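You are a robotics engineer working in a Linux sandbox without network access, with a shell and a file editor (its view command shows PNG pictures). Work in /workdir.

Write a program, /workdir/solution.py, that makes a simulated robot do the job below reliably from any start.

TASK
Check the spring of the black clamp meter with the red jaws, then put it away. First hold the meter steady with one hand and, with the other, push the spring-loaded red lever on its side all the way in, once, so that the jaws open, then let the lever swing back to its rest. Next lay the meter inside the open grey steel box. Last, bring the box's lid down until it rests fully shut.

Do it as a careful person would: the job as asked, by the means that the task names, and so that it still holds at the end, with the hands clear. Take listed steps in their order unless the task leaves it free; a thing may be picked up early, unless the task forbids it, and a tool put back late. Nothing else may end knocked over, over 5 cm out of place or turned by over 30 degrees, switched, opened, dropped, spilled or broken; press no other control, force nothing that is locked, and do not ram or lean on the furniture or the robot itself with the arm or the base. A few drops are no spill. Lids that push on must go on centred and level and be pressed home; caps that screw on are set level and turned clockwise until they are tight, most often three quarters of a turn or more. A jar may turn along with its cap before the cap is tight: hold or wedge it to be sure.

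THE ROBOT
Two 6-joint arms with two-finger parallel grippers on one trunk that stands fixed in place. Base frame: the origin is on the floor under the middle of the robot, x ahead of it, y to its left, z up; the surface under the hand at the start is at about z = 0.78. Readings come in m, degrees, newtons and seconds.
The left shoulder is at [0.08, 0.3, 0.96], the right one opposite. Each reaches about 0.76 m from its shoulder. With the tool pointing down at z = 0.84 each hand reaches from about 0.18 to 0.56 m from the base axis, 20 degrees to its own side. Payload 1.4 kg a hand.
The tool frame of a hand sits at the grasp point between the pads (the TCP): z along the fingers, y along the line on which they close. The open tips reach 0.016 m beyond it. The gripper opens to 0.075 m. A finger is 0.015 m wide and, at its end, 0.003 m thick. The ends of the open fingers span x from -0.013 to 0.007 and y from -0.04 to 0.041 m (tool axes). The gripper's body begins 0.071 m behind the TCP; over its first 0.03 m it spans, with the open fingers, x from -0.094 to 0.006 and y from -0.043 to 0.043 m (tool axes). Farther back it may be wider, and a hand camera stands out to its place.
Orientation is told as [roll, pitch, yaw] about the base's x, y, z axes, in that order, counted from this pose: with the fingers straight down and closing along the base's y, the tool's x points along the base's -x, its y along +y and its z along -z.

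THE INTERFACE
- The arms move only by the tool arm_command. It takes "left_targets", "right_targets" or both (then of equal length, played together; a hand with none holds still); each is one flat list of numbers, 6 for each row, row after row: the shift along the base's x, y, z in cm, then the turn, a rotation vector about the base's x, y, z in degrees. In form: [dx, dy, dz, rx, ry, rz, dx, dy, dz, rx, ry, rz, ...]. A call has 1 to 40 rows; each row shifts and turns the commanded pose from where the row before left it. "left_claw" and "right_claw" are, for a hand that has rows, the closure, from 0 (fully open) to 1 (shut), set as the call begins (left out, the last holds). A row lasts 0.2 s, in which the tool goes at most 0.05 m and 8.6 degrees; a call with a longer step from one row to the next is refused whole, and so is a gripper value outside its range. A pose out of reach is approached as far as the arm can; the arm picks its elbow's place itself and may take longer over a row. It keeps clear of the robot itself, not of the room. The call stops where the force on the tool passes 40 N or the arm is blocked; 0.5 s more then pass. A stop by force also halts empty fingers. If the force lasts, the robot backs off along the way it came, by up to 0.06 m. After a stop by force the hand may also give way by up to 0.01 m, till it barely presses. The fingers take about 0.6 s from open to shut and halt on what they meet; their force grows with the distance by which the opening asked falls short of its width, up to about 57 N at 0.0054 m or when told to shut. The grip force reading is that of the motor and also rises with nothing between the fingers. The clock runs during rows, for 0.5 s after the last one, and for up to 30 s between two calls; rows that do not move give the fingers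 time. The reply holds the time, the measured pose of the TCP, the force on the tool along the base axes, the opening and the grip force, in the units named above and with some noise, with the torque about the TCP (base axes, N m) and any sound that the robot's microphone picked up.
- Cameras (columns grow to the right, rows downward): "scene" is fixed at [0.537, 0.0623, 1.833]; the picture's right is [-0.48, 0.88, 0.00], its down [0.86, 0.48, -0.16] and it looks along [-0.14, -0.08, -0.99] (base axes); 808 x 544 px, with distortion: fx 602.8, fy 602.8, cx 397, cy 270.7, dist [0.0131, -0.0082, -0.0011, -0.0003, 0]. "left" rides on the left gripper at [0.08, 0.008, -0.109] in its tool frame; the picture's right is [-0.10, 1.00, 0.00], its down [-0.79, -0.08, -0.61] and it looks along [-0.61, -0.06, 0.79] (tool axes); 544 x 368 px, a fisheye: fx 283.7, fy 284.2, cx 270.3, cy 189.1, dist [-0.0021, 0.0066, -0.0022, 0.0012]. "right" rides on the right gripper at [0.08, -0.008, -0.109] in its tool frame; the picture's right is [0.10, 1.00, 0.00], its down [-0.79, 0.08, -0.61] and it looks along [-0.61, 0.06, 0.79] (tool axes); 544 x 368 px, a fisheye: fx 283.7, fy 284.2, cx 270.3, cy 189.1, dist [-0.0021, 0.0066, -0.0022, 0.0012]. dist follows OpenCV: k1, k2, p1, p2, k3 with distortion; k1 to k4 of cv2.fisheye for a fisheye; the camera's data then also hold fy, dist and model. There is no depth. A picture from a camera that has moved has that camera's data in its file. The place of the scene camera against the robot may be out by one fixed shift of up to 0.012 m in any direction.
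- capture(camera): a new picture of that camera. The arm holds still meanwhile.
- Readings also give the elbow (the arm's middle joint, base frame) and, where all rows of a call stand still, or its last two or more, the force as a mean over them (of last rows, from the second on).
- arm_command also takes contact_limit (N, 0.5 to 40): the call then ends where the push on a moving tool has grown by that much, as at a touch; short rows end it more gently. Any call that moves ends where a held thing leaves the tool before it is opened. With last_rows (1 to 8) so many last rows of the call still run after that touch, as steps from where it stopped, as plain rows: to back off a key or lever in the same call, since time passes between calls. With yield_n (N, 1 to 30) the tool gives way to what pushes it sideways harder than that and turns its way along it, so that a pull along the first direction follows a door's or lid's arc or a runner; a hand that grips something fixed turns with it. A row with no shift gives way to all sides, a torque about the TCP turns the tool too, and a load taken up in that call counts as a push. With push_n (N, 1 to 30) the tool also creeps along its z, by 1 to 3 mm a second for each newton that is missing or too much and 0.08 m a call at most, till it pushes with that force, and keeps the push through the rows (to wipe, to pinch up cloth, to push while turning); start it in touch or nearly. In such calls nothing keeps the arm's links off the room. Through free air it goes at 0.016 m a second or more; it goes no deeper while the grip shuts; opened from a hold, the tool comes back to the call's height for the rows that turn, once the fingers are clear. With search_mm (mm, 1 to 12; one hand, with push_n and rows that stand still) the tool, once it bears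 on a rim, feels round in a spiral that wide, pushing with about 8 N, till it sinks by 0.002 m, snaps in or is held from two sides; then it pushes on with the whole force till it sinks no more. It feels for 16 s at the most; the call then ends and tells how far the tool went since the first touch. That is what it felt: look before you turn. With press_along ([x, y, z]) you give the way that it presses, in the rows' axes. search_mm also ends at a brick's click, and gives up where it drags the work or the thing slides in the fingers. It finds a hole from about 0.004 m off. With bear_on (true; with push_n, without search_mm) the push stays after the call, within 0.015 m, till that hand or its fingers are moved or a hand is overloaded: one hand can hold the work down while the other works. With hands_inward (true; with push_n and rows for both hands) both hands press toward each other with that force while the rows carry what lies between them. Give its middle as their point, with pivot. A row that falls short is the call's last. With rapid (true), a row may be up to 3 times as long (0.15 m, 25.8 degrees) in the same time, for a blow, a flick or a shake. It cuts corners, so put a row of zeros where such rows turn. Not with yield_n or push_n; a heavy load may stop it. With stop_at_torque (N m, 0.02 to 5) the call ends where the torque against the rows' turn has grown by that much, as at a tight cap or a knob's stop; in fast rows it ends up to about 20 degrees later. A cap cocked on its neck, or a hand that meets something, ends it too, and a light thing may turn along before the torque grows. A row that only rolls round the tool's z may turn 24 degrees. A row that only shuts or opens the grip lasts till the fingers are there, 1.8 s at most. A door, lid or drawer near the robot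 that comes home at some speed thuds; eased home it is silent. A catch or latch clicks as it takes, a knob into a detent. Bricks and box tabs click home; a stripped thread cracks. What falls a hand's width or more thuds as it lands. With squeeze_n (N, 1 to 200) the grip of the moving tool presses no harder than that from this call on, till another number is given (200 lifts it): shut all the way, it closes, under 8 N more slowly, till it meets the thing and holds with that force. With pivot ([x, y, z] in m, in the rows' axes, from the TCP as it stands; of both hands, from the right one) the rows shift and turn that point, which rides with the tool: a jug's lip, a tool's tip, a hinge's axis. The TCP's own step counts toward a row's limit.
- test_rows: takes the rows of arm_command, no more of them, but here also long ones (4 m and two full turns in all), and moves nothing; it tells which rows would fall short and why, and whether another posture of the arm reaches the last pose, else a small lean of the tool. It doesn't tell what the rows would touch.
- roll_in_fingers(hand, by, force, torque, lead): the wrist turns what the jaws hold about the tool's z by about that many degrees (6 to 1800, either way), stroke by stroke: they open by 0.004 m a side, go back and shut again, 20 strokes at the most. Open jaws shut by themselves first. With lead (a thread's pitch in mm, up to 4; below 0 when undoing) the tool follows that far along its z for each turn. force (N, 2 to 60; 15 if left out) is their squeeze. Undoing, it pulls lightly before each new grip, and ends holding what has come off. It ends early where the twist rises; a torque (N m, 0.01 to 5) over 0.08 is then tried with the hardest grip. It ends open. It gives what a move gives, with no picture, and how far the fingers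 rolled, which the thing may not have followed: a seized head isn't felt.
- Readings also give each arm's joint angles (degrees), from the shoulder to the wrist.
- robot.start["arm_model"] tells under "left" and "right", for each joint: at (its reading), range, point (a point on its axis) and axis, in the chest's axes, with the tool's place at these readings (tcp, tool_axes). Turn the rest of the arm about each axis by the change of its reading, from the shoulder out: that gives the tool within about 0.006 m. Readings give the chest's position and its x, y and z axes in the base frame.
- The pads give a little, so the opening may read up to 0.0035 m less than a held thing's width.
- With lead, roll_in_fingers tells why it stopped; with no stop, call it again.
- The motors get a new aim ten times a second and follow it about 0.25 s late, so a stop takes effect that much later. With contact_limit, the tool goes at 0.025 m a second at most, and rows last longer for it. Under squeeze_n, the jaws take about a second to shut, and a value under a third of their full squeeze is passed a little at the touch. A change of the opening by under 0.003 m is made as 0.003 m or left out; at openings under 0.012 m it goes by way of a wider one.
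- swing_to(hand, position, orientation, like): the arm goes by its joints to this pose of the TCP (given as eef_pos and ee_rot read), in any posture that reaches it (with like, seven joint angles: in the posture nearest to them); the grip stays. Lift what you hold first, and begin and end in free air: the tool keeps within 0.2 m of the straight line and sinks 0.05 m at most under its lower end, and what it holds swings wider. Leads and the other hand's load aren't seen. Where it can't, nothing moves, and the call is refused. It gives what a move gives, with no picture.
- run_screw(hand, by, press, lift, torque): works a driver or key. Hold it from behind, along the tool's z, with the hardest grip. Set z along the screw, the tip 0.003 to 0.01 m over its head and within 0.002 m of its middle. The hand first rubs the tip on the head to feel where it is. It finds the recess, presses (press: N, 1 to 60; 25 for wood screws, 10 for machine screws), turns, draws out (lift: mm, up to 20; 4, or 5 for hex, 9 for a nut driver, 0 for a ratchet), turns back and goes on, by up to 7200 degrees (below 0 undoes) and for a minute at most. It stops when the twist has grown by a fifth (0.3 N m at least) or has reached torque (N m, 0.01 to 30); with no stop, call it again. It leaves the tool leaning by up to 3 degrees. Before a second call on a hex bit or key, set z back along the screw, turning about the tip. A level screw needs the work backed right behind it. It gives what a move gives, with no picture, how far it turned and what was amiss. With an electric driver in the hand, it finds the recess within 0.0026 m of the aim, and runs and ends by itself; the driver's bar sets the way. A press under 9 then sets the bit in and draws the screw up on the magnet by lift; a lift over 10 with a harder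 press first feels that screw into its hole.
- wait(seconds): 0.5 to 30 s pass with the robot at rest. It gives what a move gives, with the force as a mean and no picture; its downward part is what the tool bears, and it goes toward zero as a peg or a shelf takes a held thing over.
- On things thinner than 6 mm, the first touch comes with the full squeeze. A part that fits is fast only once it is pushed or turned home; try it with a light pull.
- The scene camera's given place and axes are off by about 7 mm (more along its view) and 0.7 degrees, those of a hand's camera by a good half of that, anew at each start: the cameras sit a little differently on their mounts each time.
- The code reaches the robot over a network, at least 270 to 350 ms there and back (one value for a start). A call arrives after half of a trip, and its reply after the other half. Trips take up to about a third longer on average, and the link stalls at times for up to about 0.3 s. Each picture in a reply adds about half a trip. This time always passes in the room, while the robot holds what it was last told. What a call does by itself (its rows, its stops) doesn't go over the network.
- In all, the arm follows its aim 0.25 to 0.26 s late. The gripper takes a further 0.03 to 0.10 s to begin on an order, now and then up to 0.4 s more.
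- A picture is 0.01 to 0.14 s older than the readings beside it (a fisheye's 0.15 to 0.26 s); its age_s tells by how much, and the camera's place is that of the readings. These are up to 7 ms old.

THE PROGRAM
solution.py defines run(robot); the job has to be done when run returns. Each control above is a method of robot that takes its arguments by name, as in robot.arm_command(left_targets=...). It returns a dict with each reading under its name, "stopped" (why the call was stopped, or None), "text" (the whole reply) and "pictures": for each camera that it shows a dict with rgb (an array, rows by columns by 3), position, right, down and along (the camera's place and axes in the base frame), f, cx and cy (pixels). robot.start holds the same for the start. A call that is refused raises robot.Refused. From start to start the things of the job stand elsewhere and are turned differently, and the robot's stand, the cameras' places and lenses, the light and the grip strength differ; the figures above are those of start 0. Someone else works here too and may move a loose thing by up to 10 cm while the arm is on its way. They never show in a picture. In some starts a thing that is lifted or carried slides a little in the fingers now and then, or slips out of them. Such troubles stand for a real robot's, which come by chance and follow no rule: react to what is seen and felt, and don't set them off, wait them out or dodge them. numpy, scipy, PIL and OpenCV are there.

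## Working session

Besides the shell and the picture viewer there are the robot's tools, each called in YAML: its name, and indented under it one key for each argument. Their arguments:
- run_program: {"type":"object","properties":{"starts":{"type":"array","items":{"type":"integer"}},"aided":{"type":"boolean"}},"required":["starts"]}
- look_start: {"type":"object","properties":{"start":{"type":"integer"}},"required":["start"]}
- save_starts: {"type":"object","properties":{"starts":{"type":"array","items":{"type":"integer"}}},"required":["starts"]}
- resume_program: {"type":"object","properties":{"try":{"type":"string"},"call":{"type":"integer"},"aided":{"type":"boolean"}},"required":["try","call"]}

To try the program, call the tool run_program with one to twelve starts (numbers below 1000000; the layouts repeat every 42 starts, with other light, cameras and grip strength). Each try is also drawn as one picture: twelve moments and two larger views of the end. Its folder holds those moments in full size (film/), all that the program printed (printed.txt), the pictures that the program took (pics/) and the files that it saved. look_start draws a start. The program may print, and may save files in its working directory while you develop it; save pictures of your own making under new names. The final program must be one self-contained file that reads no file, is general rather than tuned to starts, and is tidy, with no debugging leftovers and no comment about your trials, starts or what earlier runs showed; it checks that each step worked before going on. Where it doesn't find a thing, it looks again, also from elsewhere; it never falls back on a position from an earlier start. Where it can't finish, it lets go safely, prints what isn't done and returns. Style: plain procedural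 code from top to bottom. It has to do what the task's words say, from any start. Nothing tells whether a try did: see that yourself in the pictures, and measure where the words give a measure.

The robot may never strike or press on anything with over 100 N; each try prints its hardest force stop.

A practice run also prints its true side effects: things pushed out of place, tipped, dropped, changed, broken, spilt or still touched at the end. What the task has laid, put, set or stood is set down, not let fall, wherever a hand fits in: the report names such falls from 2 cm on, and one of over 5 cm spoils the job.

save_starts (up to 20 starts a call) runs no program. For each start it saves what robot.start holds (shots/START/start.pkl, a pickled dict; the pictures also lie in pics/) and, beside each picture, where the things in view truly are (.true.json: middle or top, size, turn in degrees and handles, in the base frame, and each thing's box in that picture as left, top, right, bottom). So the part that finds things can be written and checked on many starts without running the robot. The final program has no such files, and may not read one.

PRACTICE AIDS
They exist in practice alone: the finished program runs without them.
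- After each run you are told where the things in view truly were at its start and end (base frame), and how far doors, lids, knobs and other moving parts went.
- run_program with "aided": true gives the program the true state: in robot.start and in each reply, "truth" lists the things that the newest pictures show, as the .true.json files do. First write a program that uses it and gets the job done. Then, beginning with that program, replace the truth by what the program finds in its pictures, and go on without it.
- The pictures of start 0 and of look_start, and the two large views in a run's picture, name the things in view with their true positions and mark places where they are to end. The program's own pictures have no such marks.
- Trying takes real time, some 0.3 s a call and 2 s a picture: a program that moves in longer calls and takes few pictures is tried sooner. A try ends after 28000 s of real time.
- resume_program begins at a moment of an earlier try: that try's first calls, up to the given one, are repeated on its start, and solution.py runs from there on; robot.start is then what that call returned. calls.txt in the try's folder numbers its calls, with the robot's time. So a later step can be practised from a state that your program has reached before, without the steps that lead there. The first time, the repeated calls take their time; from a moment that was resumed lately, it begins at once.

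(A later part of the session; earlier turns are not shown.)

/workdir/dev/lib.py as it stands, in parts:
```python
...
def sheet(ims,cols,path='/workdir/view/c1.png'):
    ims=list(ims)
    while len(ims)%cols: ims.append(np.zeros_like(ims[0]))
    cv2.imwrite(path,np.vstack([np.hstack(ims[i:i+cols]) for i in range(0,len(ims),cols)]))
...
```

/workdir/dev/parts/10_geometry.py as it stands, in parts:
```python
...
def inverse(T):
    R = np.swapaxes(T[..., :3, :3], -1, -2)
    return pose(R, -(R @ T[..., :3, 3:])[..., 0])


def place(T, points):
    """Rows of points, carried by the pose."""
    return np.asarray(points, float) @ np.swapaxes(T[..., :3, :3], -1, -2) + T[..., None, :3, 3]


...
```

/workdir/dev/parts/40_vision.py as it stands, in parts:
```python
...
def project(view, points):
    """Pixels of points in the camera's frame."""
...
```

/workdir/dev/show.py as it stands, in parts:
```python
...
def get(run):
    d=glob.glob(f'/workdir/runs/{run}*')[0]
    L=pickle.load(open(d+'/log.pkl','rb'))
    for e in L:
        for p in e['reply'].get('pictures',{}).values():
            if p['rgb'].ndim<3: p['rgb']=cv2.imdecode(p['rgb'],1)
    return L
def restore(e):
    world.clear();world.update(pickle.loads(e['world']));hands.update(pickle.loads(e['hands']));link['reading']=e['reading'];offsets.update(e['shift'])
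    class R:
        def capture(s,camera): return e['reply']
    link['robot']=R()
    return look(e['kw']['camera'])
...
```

run_program:
  starts: [224,225,226,227,228,229,230,231,232,233,234,235]
  aided: true

```text
start 224: the program ran to its end; ended at 243 s after 123 calls; force stops 0; side effects: none; picture: runs/062_start224/film.png
truly, at the start (base frame, m): clamp meter middle [0.597, -0.147, 0.795], turned -34.0 degrees; clamp meter jaw lever middle [0.621, -0.194, 0.795], turned to -0.0 degrees (shut 0.0, open 24.0); cash box top [0.564, 0.138, 0.784], turned -7.0 degrees; cash box lid middle [0.58, 0.267, 0.914], turned to 105.0 degrees (shut 0.0, open 105.0); cash box middle [0.564, 0.138, 0.806], turned -7.0 degrees; bit case latch middle [0.692, -0.411, 0.825], turned to -0.0 degrees (shut 0.0, open 100.0); bit case lid middle [0.814, -0.397, 0.835], turned to -0.0 degrees (shut 0.0, open 100.0); wooden bit case middle [0.81, -0.398, 0.804], turned -83.0 degrees
truly, at the end (base frame, m): clamp meter middle [0.567, 0.142, 0.799], turned -7.0 degrees; cash box lid middle [0.564, 0.136, 0.856], turned to -0.0 degrees (shut 0.0, open 105.0)
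truly, parts that move: clamp meter jaw lever turns from 0 (shut) to 24 (open) degrees: -0 at the start, -0 to 24 on the way, -0 at the end; cash box lid turns from 0 (shut) to 105 (open) degrees: 105 at the start, -0 to 105 on the way, -0 at the end; bit case latch turns from 0 (shut) to 100 (open) degrees: -0 at the start, -0 to -0 on the way, -0 at the end; bit case lid turns from 0 (shut) to 100 (open) degrees: -0 at the start, -0 to -0 on the way, -0 at the end; carton end flap turns from -70 (shut) to 40 (open) degrees: -0.1 at the start, -0.1 to -0.1 on the way, -0.1 at the end; inner red case latch turns from 0 (shut) to 110 (open) degrees: 0 at the start, 0 to 0 on the way, 0 at the end; carton bottom flap turns from -100 (shut) to 30 (open) degrees: 0.1 at the start, 0.1 to 0.1 on the way, 0.1 at the end; carton top flap turns from -60 (shut) to 65 (open) degrees: 0 at the start, 0 to 0 on the way, 0 at the end
Done: the spring is checked and the meter is shut in the box.

start 225: the program ran to its end; ended at 329 s after 150 calls; force stops 0; side effects: none; picture: runs/062_start225/film.png
truly, at the start (base frame, m): clamp meter middle [0.49, -0.166, 0.795], turned 73.0 degrees; clamp meter jaw lever middle [0.528, -0.13, 0.795], turned to -0.0 degrees (shut 0.0, open 24.0); cash box top [0.482, 0.287, 0.784], turned 179.0 degrees; cash box lid middle [0.48, 0.157, 0.914], turned to 105.0 degrees (shut 0.0, open 105.0); cash box middle [0.482, 0.287, 0.806], turned 179.0 degrees; bit case latch middle [0.692, -0.411, 0.825], turned to -0.0 degrees (shut 0.0, open 100.0); bit case lid middle [0.814, -0.397, 0.835], turned to -0.0 degrees (shut 0.0, open 100.0); wooden bit case middle [0.81, -0.398, 0.804], turned -83.0 degrees
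truly, at the end (base frame, m): clamp meter middle [0.483, 0.288, 0.799], turned 0.0 degrees; cash box lid middle [0.482, 0.289, 0.856], turned to -0.0 degrees (shut 0.0, open 105.0); cash box middle [0.482, 0.287, 0.806], turned 179.0 degrees
truly, parts that move: clamp meter jaw lever turns from 0 (shut) to 24 (open) degrees: -0 at the start, -0 to 24 on the way, -0 at the end; cash box lid turns from 0 (shut) to 105 (open) degrees: 105 at the start, -0 to 105 on the way, -0 at the end; bit case latch turns from 0 (shut) to 100 (open) degrees: -0 at the start, -0 to -0 on the way, -0 at the end; bit case lid turns from 0 (shut) to 100 (open) degrees: -0 at the start, -0 to -0 on the way, -0 at the end; inner red case latch turns from 0 (shut) to 110 (open) degrees: 0 at the start, 0 to 0 on the way, 0 at the end; outer red case latch turns from 0 (shut) to 110 (open) degrees: 0 at the start, 0 to 0 on the way, 0 at the end
Setback: the meter is not where it was
Done: the spring is checked and the meter is shut in the box.

start 226: the program ran to its end; ended at 267 s after 132 calls; force stops 0; side effects: clamp meter was dropped, not set down; clamp meter was let fall 10 cm into its place; picture: runs/062_start226/film.png
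truly, at the start (base frame, m): clamp meter middle [0.542, -0.07, 0.795], turned 39.0 degrees; clamp meter jaw lever middle [0.595, -0.062, 0.795], turned to -0.0 degrees (shut 0.0, open 24.0); cash box top [0.48, 0.177, 0.784], turned 95.0 degrees; cash box lid middle [0.35, 0.166, 0.914], turned to 105.0 degrees (shut 0.0, open 105.0); cash box middle [0.48, 0.177, 0.806], turned 95.0 degrees; inner red case latch middle [0.791, 0.426, 0.864], turned to 0.0 degrees (shut 0.0, open 110.0)
truly, at the end (base frame, m): clamp meter middle [0.503, 0.125, 0.822], turned -13.0 degrees; clamp meter jaw lever middle [0.54, 0.089, 0.832], turned to -0.0 degrees (shut 0.0, open 24.0); cash box lid middle [0.481, 0.177, 0.862], turned to 3.9 degrees (shut 0.0, open 105.0)
truly, parts that move: clamp meter jaw lever turns from 0 (shut) to 24 (open) degrees: -0 at the start, -0 to 24 on the way, -0 at the end; cash box lid turns from 0 (shut) to 105 (open) degrees: 105 at the start, 3.9 to 105 on the way, 3.9 at the end; inner red case latch turns from 0 (shut) to 110 (open) degrees: 0 at the start, 0 to 0 on the way, 0 at the end; bit case latch turns from 0 (shut) to 100 (open) degrees: -0 at the start, -0 to -0 on the way, -0 at the end; bit case lid turns from 0 (shut) to 100 (open) degrees: -0 at the start, -0 to -0 on the way, -0 at the end; carton end flap turns from -70 (shut) to 40 (open) degrees: -0.1 at the start, -0.1 to -0.1 on the way, -0.1 at the end; carton bottom flap turns from -100 (shut) to 30 (open) degrees: 0.1 at the start, 0.1 to 0.1 on the way, 0.1 at the end; carton top flap turns from -60 (shut) to 65 (open) degrees: 0 at the start, 0 to 0 on the way, 0 at the end
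Setback: the robot stopped (stopped in row 18 (left hand): the held thing left the tool; the commanded pose is now the measured one)
Not done: laying the meter in the box; shutting the lid

start 227: the program ran to its end; ended at 408 s after 192 calls; force stops 0; side effects: none; picture: runs/062_start227/film.png
truly, at the start (base frame, m): clamp meter middle [0.541, -0.233, 0.795], turned -170.0 degrees; clamp meter jaw lever middle [0.491, -0.215, 0.795], turned to -0.0 degrees (shut 0.0, open 24.0); cash box top [0.576, 0.144, 0.784], turned 30.0 degrees; cash box lid middle [0.511, 0.257, 0.914], turned to 105.0 degrees (shut 0.0, open 105.0); cash box middle [0.576, 0.144, 0.806], turned 30.0 degrees; bit case latch middle [0.792, -0.461, 0.825], turned to -0.0 degrees (shut 0.0, open 100.0)
truly, at the end (base frame, m): clamp meter middle [0.568, 0.144, 0.799], turned 30.0 degrees; clamp meter jaw lever middle [0.621, 0.144, 0.799], turned to -0.0 degrees (shut 0.0, open 24.0); cash box top [0.576, 0.144, 0.784], turned 30.0 degrees; cash box lid middle [0.577, 0.142, 0.856], turned to -0.0 degrees (shut 0.0, open 105.0)
truly, parts that move: clamp meter jaw lever turns from 0 (shut) to 24 (open) degrees: -0 at the start, -0 to 24 on the way, -0 at the end; cash box lid turns from 0 (shut) to 105 (open) degrees: 105 at the start, -0 to 105 on the way, -0 at the end; bit case latch turns from 0 (shut) to 100 (open) degrees: -0 at the start, -0 to -0 on the way, -0 at the end; bit case lid turns from 0 (shut) to 100 (open) degrees: -0 at the start, -0 to -0 on the way, -0 at the end; inner red case latch turns from 0 (shut) to 110 (open) degrees: 0 at the start, 0 to 0 on the way, 0 at the end
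Setback: the meter is not where it was
Done: the spring is checked and the meter is shut in the box.

start 228: the program ran to its end; ended at 322 s after 145 calls; force stops 0; side effects: none; picture: runs/062_start228/film.png
truly, at the start (base frame, m): clamp meter middle [0.402, -0.072, 0.795], turned 142.0 degrees; clamp meter jaw lever middle [0.382, -0.023, 0.795], turned to -0.0 degrees (shut 0.0, open 24.0); cash box top [0.543, 0.165, 0.784], turned 89.0 degrees; cash box lid middle [0.413, 0.168, 0.914], turned to 105.0 degrees (shut 0.0, open 105.0); cash box middle [0.543, 0.165, 0.806], turned 89.0 degrees; inner red case latch middle [0.691, 0.426, 0.864], turned to 0.0 degrees (shut 0.0, open 110.0); bit case lid middle [0.764, -0.397, 0.835], turned to -0.0 degrees (shut 0.0, open 100.0); wooden bit case middle [0.76, -0.398, 0.804], turned -83.0 degrees; red case lid middle [0.808, 0.558, 0.893], turned to -0.0 degrees (shut 0.0, open 100.0); steel case middle [0.79, 0.558, 0.821], turned -89.0 degrees; lot tag middle [0.884, 0.417, 0.899], its own corners [[0.84, 0.468, 0.9], [0.878, 0.35, 0.899], [0.928, 0.366, 0.899], [0.889, 0.484, 0.9]], 100% lying open; tag string middle [0.823, 0.077, 0.978]; carton bottom flap middle [0.861, 0.148, 0.989], turned to 0.1 degrees (shut -100.0, open 30.0); outer red case latch middle [0.686, 0.685, 0.864], turned to 0.0 degrees (shut 0.0, open 110.0); carton end flap middle [0.843, 0.117, 1.03], turned to -0.1 degrees (shut -70.0, open 40.0); grinding point middle [0.826, -0.389, 0.813], turned -83.0 degrees
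truly, at the end (base frame, m): clamp meter middle [0.554, 0.147, 0.799], turned -92.0 degrees; clamp meter jaw lever middle [0.527, 0.102, 0.799], turned to -0.0 degrees (shut 0.0, open 24.0); cash box lid middle [0.545, 0.165, 0.856], turned to -0.0 degrees (shut 0.0, open 105.0); bit case latch middle [0.642, -0.411, 0.825], turned to -0.0 degrees (shut 0.0, open 100.0)
truly, parts that move: clamp meter jaw lever turns from 0 (shut) to 24 (open) degrees: -0 at the start, -0 to 24 on the way, -0 at the end; cash box lid turns from 0 (shut) to 105 (open) degrees: 105 at the start, -0 to 105 on the way, -0 at the end; inner red case latch turns from 0 (shut) to 110 (open) degrees: 0 at the start, 0 to 0 on the way, 0 at the end; bit case lid turns from 0 (shut) to 100 (open) degrees: -0 at the start, -0 to -0 on the way, -0 at the end; red case lid turns from 0 (shut) to 100 (open) degrees: -0 at the start, -0 to -0 on the way, -0 at the end; carton bottom flap turns from -100 (shut) to 30 (open) degrees: 0.1 at the start, 0.1 to 0.1 on the way, 0.1 at the end; outer red case latch turns from 0 (shut) to 110 (open) degrees: 0 at the start, 0 to 0 on the way, 0 at the end; carton end flap turns from -70 (shut) to 40 (open) degrees: -0.1 at the start, -0.1 to -0.1 on the way, -0.1 at the end
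Setback: the meter is not where it was expected
Done: the spring is checked and the meter is shut in the box.

start 229: the program ran to its end; ended at 287 s after 145 calls; force stops 0; side effects: none; picture: runs/062_start229/film.png
truly, at the start (base frame, m): clamp meter middle [0.467, -0.144, 0.795], turned 126.0 degrees; clamp meter jaw lever middle [0.462, -0.092, 0.795], turned to -0.0 degrees (shut 0.0, open 24.0); cash box top [0.502, 0.153, 0.784], turned -101.0 degrees; cash box lid middle [0.63, 0.128, 0.914], turned to 105.0 degrees (shut 0.0, open 105.0); cash box middle [0.502, 0.153, 0.806], turned -101.0 degrees; bit case latch middle [0.692, -0.461, 0.825], turned to -0.0 degrees (shut 0.0, open 100.0); inner red case latch middle [0.741, 0.376, 0.864], turned to 0.0 degrees (shut 0.0, open 110.0); bit case lid middle [0.814, -0.447, 0.835], turned to -0.0 degrees (shut 0.0, open 100.0)
truly, at the end (base frame, m): clamp meter middle [0.498, 0.153, 0.799], turned 79.0 degrees; clamp meter jaw lever middle [0.532, 0.193, 0.799], turned to -0.0 degrees (shut 0.0, open 24.0); cash box lid middle [0.5, 0.153, 0.856], turned to -0.0 degrees (shut 0.0, open 105.0)
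truly, parts that move: clamp meter jaw lever turns from 0 (shut) to 24 (open) degrees: -0 at the start, -0 to 24 on the way, -0 at the end; cash box lid turns from 0 (shut) to 105 (open) degrees: 105 at the start, -0 to 105 on the way, -0 at the end; bit case latch turns from 0 (shut) to 100 (open) degrees: -0 at the start, -0 to -0 on the way, -0 at the end; inner red case latch turns from 0 (shut) to 110 (open) degrees: 0 at the start, 0 to 0 on the way, 0 at the end; bit case lid turns from 0 (shut) to 100 (open) degrees: -0 at the start, -0 to -0 on the way, -0 at the end; carton end flap turns from -70 (shut) to 40 (open) degrees: -0.1 at the start, -0.1 to -0.1 on the way, -0.1 at the end; carton bottom flap turns from -100 (shut) to 30 (open) degrees: 0.1 at the start, 0.1 to 0.1 on the way, 0.1 at the end; carton top flap turns from -60 (shut) to 65 (open) degrees: 0 at the start, 0 to 0 on the way, 0 at the end
Setback: the robot stopped (stopped in row 6 (left hand): the held thing left the tool; the commanded pose is now the measured one)
Done: the spring is checked and the meter is shut in the box.

start 230: the program ran to its end; ended at 301 s after 146 calls; force stops 0; side effects: none; picture: runs/062_start230/film.png
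truly, at the start (base frame, m): clamp meter middle [0.349, -0.186, 0.795], turned -108.0 degrees; clamp meter jaw lever middle [0.31, -0.221, 0.795], turned to -0.0 degrees (shut 0.0, open 24.0); cash box top [0.471, 0.078, 0.784], turned -174.0 degrees; cash box lid middle [0.485, -0.051, 0.914], turned to 105.0 degrees (shut 0.0, open 105.0); cash box middle [0.471, 0.078, 0.806], turned -174.0 degrees; inner red case latch middle [0.691, 0.426, 0.864], turned to 0.0 degrees (shut 0.0, open 110.0); bit case lid middle [0.764, -0.397, 0.835], turned to -0.0 degrees (shut 0.0, open 100.0); wooden bit case middle [0.76, -0.398, 0.804], turned -83.0 degrees; grinding point middle [0.813, -0.28, 0.813], turned -84.0 degrees; grinding point middle [0.815, -0.298, 0.813], turned -83.0 degrees; grinding point middle [0.818, -0.316, 0.813], turned -83.0 degrees; grinding point middle [0.82, -0.334, 0.813], turned -83.0 degrees; grinding point middle [0.824, -0.371, 0.813], turned -83.0 degrees; grinding point middle [0.826, -0.389, 0.813], turned -83.0 degrees; grinding point middle [0.828, -0.407, 0.813], turned -83.0 degrees
truly, at the end (base frame, m): clamp meter middle [0.467, 0.082, 0.799], turned 7.0 degrees; clamp meter jaw lever middle [0.516, 0.061, 0.799], turned to -0.0 degrees (shut 0.0, open 24.0); cash box lid middle [0.47, 0.08, 0.856], turned to -0.0 degrees (shut 0.0, open 105.0)
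truly, parts that move: clamp meter jaw lever turns from 0 (shut) to 24 (open) degrees: -0 at the start, -0 to 24 on the way, -0 at the end; cash box lid turns from 0 (shut) to 105 (open) degrees: 105 at the start, -0 to 105 on the way, -0 at the end; inner red case latch turns from 0 (shut) to 110 (open) degrees: 0 at the start, 0 to 0 on the way, 0 at the end; bit case lid turns from 0 (shut) to 100 (open) degrees: -0 at the start, -0 to -0 on the way, -0 at the end; bit case latch turns from 0 (shut) to 100 (open) degrees: -0 at the start, -0 to -0 on the way, -0 at the end
Done: the spring is checked and the meter is shut in the box.

start 231: the program ran to its end; ended at 254 s after 128 calls; force stops 0; side effects: none; picture: runs/062_start231/film.png
truly, at the start (base frame, m): clamp meter middle [0.389, -0.3, 0.795], turned 112.0 degrees; clamp meter jaw lever middle [0.396, -0.248, 0.795], turned to -0.0 degrees (shut 0.0, open 24.0); cash box top [0.48, 0.165, 0.784], turned -99.0 degrees; cash box lid middle [0.608, 0.145, 0.914], turned to 105.0 degrees (shut 0.0, open 105.0); cash box middle [0.48, 0.165, 0.806], turned -99.0 degrees; bit case latch middle [0.592, -0.411, 0.825], turned to -0.0 degrees (shut 0.0, open 100.0); inner red case latch middle [0.641, 0.426, 0.864], turned to 0.0 degrees (shut 0.0, open 110.0); bit case lid middle [0.714, -0.397, 0.835], turned to -0.0 degrees (shut 0.0, open 100.0); wooden bit case middle [0.71, -0.398, 0.804], turned -83.0 degrees; grinding point middle [0.763, -0.28, 0.813], turned -84.0 degrees; grinding point middle [0.765, -0.298, 0.813], turned -83.0 degrees; grinding point middle [0.768, -0.316, 0.813], turned -83.0 degrees; grinding point middle [0.77, -0.334, 0.813], turned -83.0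 degrees; grinding point middle [0.774, -0.371, 0.813], turned -83.0 degrees; grinding point middle [0.776, -0.389, 0.813], turned -83.0 degrees; grinding point middle [0.778, -0.407, 0.813], turned -83.0 degrees
truly, at the end (base frame, m): clamp meter middle [0.479, 0.165, 0.799], turned 81.0 degrees; clamp meter jaw lever middle [0.513, 0.206, 0.799], turned to -0.0 degrees (shut 0.0, open 24.0); cash box lid middle [0.478, 0.165, 0.856], turned to -0.0 degrees (shut 0.0, open 105.0); bit case latch middle [0.592, -0.411, 0.825], turned to -0.0 degrees (shut 0.0, open 100.0); outer red case latch middle [0.636, 0.685, 0.864], turned to 0.0 degrees (shut 0.0, open 110.0); inner red case latch middle [0.641, 0.426, 0.864], turned to 0.0 degrees (shut 0.0, open 110.0)
truly, parts that move: clamp meter jaw lever turns from 0 (shut) to 24 (open) degrees: -0 at the start, -0 to 24 on the way, -0 at the end; cash box lid turns from 0 (shut) to 105 (open) degrees: 105 at the start, -0 to 105 on the way, -0 at the end; bit case latch turns from 0 (shut) to 100 (open) degrees: -0 at the start, -0 to -0 on the way, -0 at the end; inner red case latch turns from 0 (shut) to 110 (open) degrees: 0 at the start, 0 to 0 on the way, 0 at the end; bit case lid turns from 0 (shut) to 100 (open) degrees: -0 at the start, -0 to -0 on the way, -0 at the end; outer red case latch turns from 0 (shut) to 110 (open) degrees: 0 at the start, 0 to 0 on the way, 0 at the end; carton end flap turns from -70 (shut) to 40 (open) degrees: -0.1 at the start, -0.1 to -0.1 on the way, -0.1 at the end; carton bottom flap turns from -100 (shut) to 30 (open) degrees: 0.1 at the start, 0.1 to 0.1 on the way, 0.1 at the end
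Setback: the meter is not where it was expected
Done: the spring is checked and the meter is shut in the box.

start 232: the program ran to its end; ended at 375 s after 157 calls; force stops 0; side effects: none; picture: runs/062_start232/film.png
truly, at the start (base frame, m): clamp meter middle [0.44, -0.259, 0.795], turned 75.0 degrees; clamp meter jaw lever middle [0.477, -0.221, 0.795], turned to -0.0 degrees (shut 0.0, open 24.0); cash box top [0.56, 0.292, 0.784], turned 90.0 degrees; cash box lid middle [0.43, 0.292, 0.914], turned to 105.0 degrees (shut 0.0, open 105.0); cash box middle [0.56, 0.292, 0.806], turned 90.0 degrees; bit case latch middle [0.742, -0.411, 0.825], turned to -0.0 degrees (shut 0.0, open 100.0)
truly, at the end (base frame, m): clamp meter middle [0.568, 0.29, 0.799], turned 100.0 degrees; clamp meter jaw lever middle [0.585, 0.34, 0.799], turned to -0.0 degrees (shut 0.0, open 24.0); cash box lid middle [0.563, 0.291, 0.856], turned to -0.0 degrees (shut 0.0, open 105.0); cash box middle [0.56, 0.291, 0.806], turned 90.0 degrees
truly, parts that move: clamp meter jaw lever turns from 0 (shut) to 24 (open) degrees: -0 at the start, -0 to 24 on the way, -0 at the end; cash box lid turns from 0 (shut) to 105 (open) degrees: 105 at the start, -0 to 105 on the way, -0 at the end; bit case latch turns from 0 (shut) to 100 (open) degrees: -0 at the start, -0 to -0 on the way, -0 at the end; bit case lid turns from 0 (shut) to 100 (open) degrees: -0 at the start, -0 to -0 on the way, -0 at the end; inner red case latch turns from 0 (shut) to 110 (open) degrees: 0 at the start, 0 to 0 on the way, 0 at the end; carton end flap turns from -70 (shut) to 40 (open) degrees: -0.1 at the start, -0.1 to -0.1 on the way, -0.1 at the end; red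 case lid turns from 0 (shut) to 100 (open) degrees: -0 at the start, -0 to -0 on the way, -0 at the end
Setback: the meter is not where it was
Setback: the box is not where it was
Done: the spring is checked and the meter is shut in the box.

start 233: the program ran to its end; ended at 259 s after 124 calls; force stops 0; side effects: none; picture: runs/062_start233/film.png
truly, at the start (base frame, m): clamp meter middle [0.465, -0.07, 0.795], turned 46.0 degrees; clamp meter jaw lever middle [0.516, -0.055, 0.795], turned to -0.0 degrees (shut 0.0, open 24.0); cash box top [0.357, 0.235, 0.784], turned -73.0 degrees; cash box lid middle [0.481, 0.274, 0.914], turned to 105.0 degrees (shut 0.0, open 105.0); cash box middle [0.357, 0.235, 0.806], turned -73.0 degrees; bit case latch middle [0.592, -0.361, 0.825], turned to -0.0 degrees (shut 0.0, open 100.0); bit case lid middle [0.714, -0.347, 0.835], turned to -0.0 degrees (shut 0.0, open 100.0); wooden bit case middle [0.71, -0.348, 0.804], turned -83.0 degrees; inner red case latch middle [0.641, 0.476, 0.864], turned to 0.0 degrees (shut 0.0, open 110.0)
truly, at the end (base frame, m): cash box lid middle [0.355, 0.234, 0.856], turned to -0.0 degrees (shut 0.0, open 105.0); cash box middle [0.357, 0.235, 0.806], turned -73.0 degrees; inner red case latch middle [0.641, 0.476, 0.864], turned to 0.0 degrees (shut 0.0, open 110.0); bit case latch middle [0.592, -0.361, 0.825], turned to -0.0 degrees (shut 0.0, open 100.0); outer red case latch middle [0.636, 0.735, 0.864], turned to 0.0 degrees (shut 0.0, open 110.0)
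truly, parts that move: clamp meter jaw lever turns from 0 (shut) to 24 (open) degrees: -0 at the start, -0 to 24 on the way, -0 at the end; cash box lid turns from 0 (shut) to 105 (open) degrees: 105 at the start, -0 to 105 on the way, -0 at the end; bit case latch turns from 0 (shut) to 100 (open) degrees: -0 at the start, -0 to -0 on the way, -0 at the end; bit case lid turns from 0 (shut) to 100 (open) degrees: -0 at the start, -0 to -0 on the way, -0 at the end; inner red case latch turns from 0 (shut) to 110 (open) degrees: 0 at the start, 0 to 0 on the way, 0 at the end; outer red case latch turns from 0 (shut) to 110 (open) degrees: 0 at the start, 0 to 0 on the way, 0 at the end; carton end flap turns from -70 (shut) to 40 (open) degrees: -0.1 at the start, -0.1 to -0.1 on the way, -0.1 at the end; carton bottom flap turns from -100 (shut) to 30 (open) degrees: 0.1 at the start, 0.1 to 0.1 on the way, 0.1 at the end
Setback: the meter is not where it was
Done: the spring is checked and the meter is shut in the box.

start 234: the program ran to its end; ended at 348 s after 160 calls; force stops 0; side effects: none; picture: runs/062_start234/film.png
truly, at the start (base frame, m): clamp meter middle [0.49, -0.19, 0.795], turned -103.0 degrees; clamp meter jaw lever middle [0.455, -0.229, 0.795], turned to -0.0 degrees (shut 0.0, open 24.0); cash box top [0.537, 0.249, 0.784], turned 174.0 degrees; cash box lid middle [0.524, 0.12, 0.914], turned to 105.0 degrees (shut 0.0, open 105.0); cash box middle [0.537, 0.249, 0.806], turned 174.0 degrees; bit case latch middle [0.742, -0.411, 0.825], turned to -0.0 degrees (shut 0.0, open 100.0)
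truly, at the end (base frame, m): clamp meter middle [0.542, 0.251, 0.799], turned -6.0 degrees; cash box lid middle [0.537, 0.251, 0.856], turned to -0.0 degrees (shut 0.0, open 105.0)
truly, parts that move: clamp meter jaw lever turns from 0 (shut) to 24 (open) degrees: -0 at the start, -0 to 24 on the way, -0 at the end; cash box lid turns from 0 (shut) to 105 (open) degrees: 105 at the start, -0 to 105 on the way, -0 at the end; bit case latch turns from 0 (shut) to 100 (open) degrees: -0 at the start, -0 to -0 on the way, -0 at the end; bit case lid turns from 0 (shut) to 100 (open) degrees: -0 at the start, -0 to -0 on the way, -0 at the end; inner red case latch turns from 0 (shut) to 110 (open) degrees: 0 at the start, 0 to 0 on the way, 0 at the end; outer red case latch turns from 0 (shut) to 110 (open) degrees: 0 at the start, 0 to 0 on the way, 0 at the end
Setback: the meter is not where it was
Setback: the meter is not where it was expected
Done: the spring is checked and the meter is shut in the box.

start 235: the program ran to its end; ended at 292 s after 143 calls; force stops 0; side effects: none; picture: runs/062_start235/film.png
truly, at the start (base frame, m): clamp meter middle [0.516, -0.189, 0.795], turned 18.0 degrees; clamp meter jaw lever middle [0.568, -0.2, 0.795], turned to -0.0 degrees (shut 0.0, open 24.0); cash box top [0.56, 0.208, 0.784], turned 148.0 degrees; cash box lid middle [0.49, 0.098, 0.914], turned to 105.0 degrees (shut 0.0, open 105.0); cash box middle [0.56, 0.208, 0.806], turned 148.0 degrees; bit case latch middle [0.742, -0.411, 0.825], turned to -0.0 degrees (shut 0.0, open 100.0); inner red case latch middle [0.791, 0.426, 0.864], turned to 0.0 degrees (shut 0.0, open 110.0)
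truly, at the end (base frame, m): clamp meter middle [0.562, 0.214, 0.799], turned -33.0 degrees; cash box lid middle [0.561, 0.21, 0.856], turned to -0.0 degrees (shut 0.0, open 105.0)
truly, parts that move: clamp meter jaw lever turns from 0 (shut) to 24 (open) degrees: -0 at the start, -0 to 24 on the way, -0 at the end; cash box lid turns from 0 (shut) to 105 (open) degrees: 105 at the start, -0 to 105 on the way, -0 at the end; bit case latch turns from 0 (shut) to 100 (open) degrees: -0 at the start, -0 to -0 on the way, -0 at the end; inner red case latch turns from 0 (shut) to 110 (open) degrees: 0 at the start, 0 to 0 on the way, 0 at the end; bit case lid turns from 0 (shut) to 100 (open) degrees: -0 at the start, -0 to -0 on the way, -0 at the end; carton end flap turns from -70 (shut) to 40 (open) degrees: -0.1 at the start, -0.1 to -0.1 on the way, -0.1 at the end
Setback: the meter is not where it was expected
Setback: the meter is not where it was expected
Done: the spring is checked and the meter is shut in the box.
```

```bash
cd /workdir/dev; grep -B8 -A42 'held thing' ../runs/062_start226/trace.txt | cut -c1-150 | grep -v '^[0-9]* t[0-9]* . [0-9]*  \[' | head -48; grep -B6 -A3 'spot the box' ../runs/062_start232/trace.txt | cut -c1-150; python - <<'E'
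from show import *
L=get('062_start226')
k=[i for i,e in enumerate(L) if 'held thing' in str(e['reply'].get('stopped'))][0]
C=[e for e in L[k:] if e['name']=='capture'][:4];ims=[]
for e in C:
    v=restore(e);im=v['rgb'][:,:,::-1].copy()
    if e['kw']['camera']=='scene':
        u=project(v,place(inverse(v['camera']),[e['truth']['meter'][:3,3]]))[0].astype(int);im=cv2.resize(im[max(u[1]-92,0):u[1]+92,max(u[0]-136,0):u[0]+136],(544,368),interpolation=cv2.INTER_CUBIC)
    ims.append(im)
sheet(ims,2)
E
```

```text
106 cap left lever -0.0 lid 105.0 M (507 -46 795 y16) 0 B (480 177 780 y95) 0
  fit 106 meter 0.89/108 a-0.0 mv10 n1
  load [-46.9  -0.2   4. ] tilt 0.1
109 cap left lever -0.0 lid 105.0 M (501 -43 815 y17) 1 B (480 177 780 y95) 0
  fit 109 meter 0.91/107 a-0.0 mv9 n1
  load [-46.3  -0.2   3.9] tilt 0.7
110 t211 l 38 stopped in row 18 (left hand): the held thing left the tool; the commanded pose is now the measured one [548.9 159.1 944.9] F [ 3.2 -0.6
  !! next_move the robot stopped (stopped in row 18 (left hand): the held thing left the tool; the commanded pose is now the measured one)
114 cap scene lever -0.0 lid 105.0 M (504 126 823 y-14) 16 B (480 177 780 y95) 0
  fit 114 box 0.70/232 a105.0 mv76 n7
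  survey missing [] edge 0.396 (499 -42 795 y17) (473 179 780 y94)
115 cap scene lever -0.0 lid 105.0 M (504 126 823 y-14) 16 B (480 177 780 y95) 0
  fit 115 meter 0.83/215 a0.0 mv64 n7
  survey missing [] edge 0.396 (490 135 799 y-9) (473 179 780 y94)
== NONE
== lid ('right', 7, 12)
117 cap right lever -0.0 lid 105.0 M (504 126 823 y-14) 16 B (480 177 780 y95) 0
  adopt right offset [-4.8 -2.7 -8.9] twist [-0.9  2.2  6. ] mount 0.99
  fit 117 box 0.93/135 a105.0 mv72 n1
119 cap right lever -0.0 lid 105.0 M (504 126 823 y-14) 16 B (480 177 780 y95) 0
  adopt right offset [ -2.7  -0.7 -11.3] twist [-1.2  3.1  5.3] mount 0.99
  fit 119 box 0.93/85 a105.0 mv57 n1
123 cap right lever -0.0 lid 7.9 M (504 126 823 y-14) 16 B (480 177 780 y95) 0
  fit 123 box 0.82/102 a7.3 mv68 n3
  lidangle 7.3 true 7.9 offset [  0.9  -0.8 -14.2]
126 cap right lever -0.0 lid 3.9 M (503 125 822 y-13) 15 B (480 177 780 y95) 0
  fit 126 box 0.92/113 a3.7 mv79 n3
  lidangle 3.7 true 3.9 offset [  5.4  -0.9 -10.4]
128 cap right lever -0.0 lid 3.9 M (503 125 822 y-13) 15 B (480 177 780 y95) 0
  fit 128 box 0.99/110 a3.5 mv86 n3
  lidangle 3.5 true 3.9 offset [  6.3   1.  -11.1]
130 cap right lever -0.0 lid 3.9 M (503 125 822 y-13) 15 B (480 177 780 y95) 0
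  fit 130 box 0.98/112 a3.4 mv88 n3
  lidangle 3.4 true 3.9 offset [  6.6   2.5 -11.6]
132 cap scene lever -0.0 lid 3.9 M (503 125 822 y-13) 15 B (480 177 780 y95) 0
  fit 132 box 0.68/136 a-0.0 mv40 n14
  survey missing [] edge 0.396 (490 135 799 y-9) (472 177 780 y-86)
  fit 138 meter 0.99/219 a-0.0 mv71 n1
  survey missing [] edge 0.392 (566 298 799 y100) (559 300 780 y89)
== lid ('right', 9, 12)
139 t320 r 40  [442.8 114.2 926.9] F [ 0.7 -1.7  2.2] gap 74.9 
140 t321 r 1  [440.3 115.2 924.4] F [-5.2 -3.4  2.6] gap 74.9 
141 cap right lever -0.0 lid 105.0 M (567 291 799 y100) 0 B (560 292 780 y90) 0
  !! spot the box is not where it was
  fit 141 box 0.88/107 a105.0 mv93 n1
  !! next_move the box is not where it was
142 t324 r 9  [ 425.    72.4 1012.5] F [ 6.4  4.  -2.7] gap 74.9 
```

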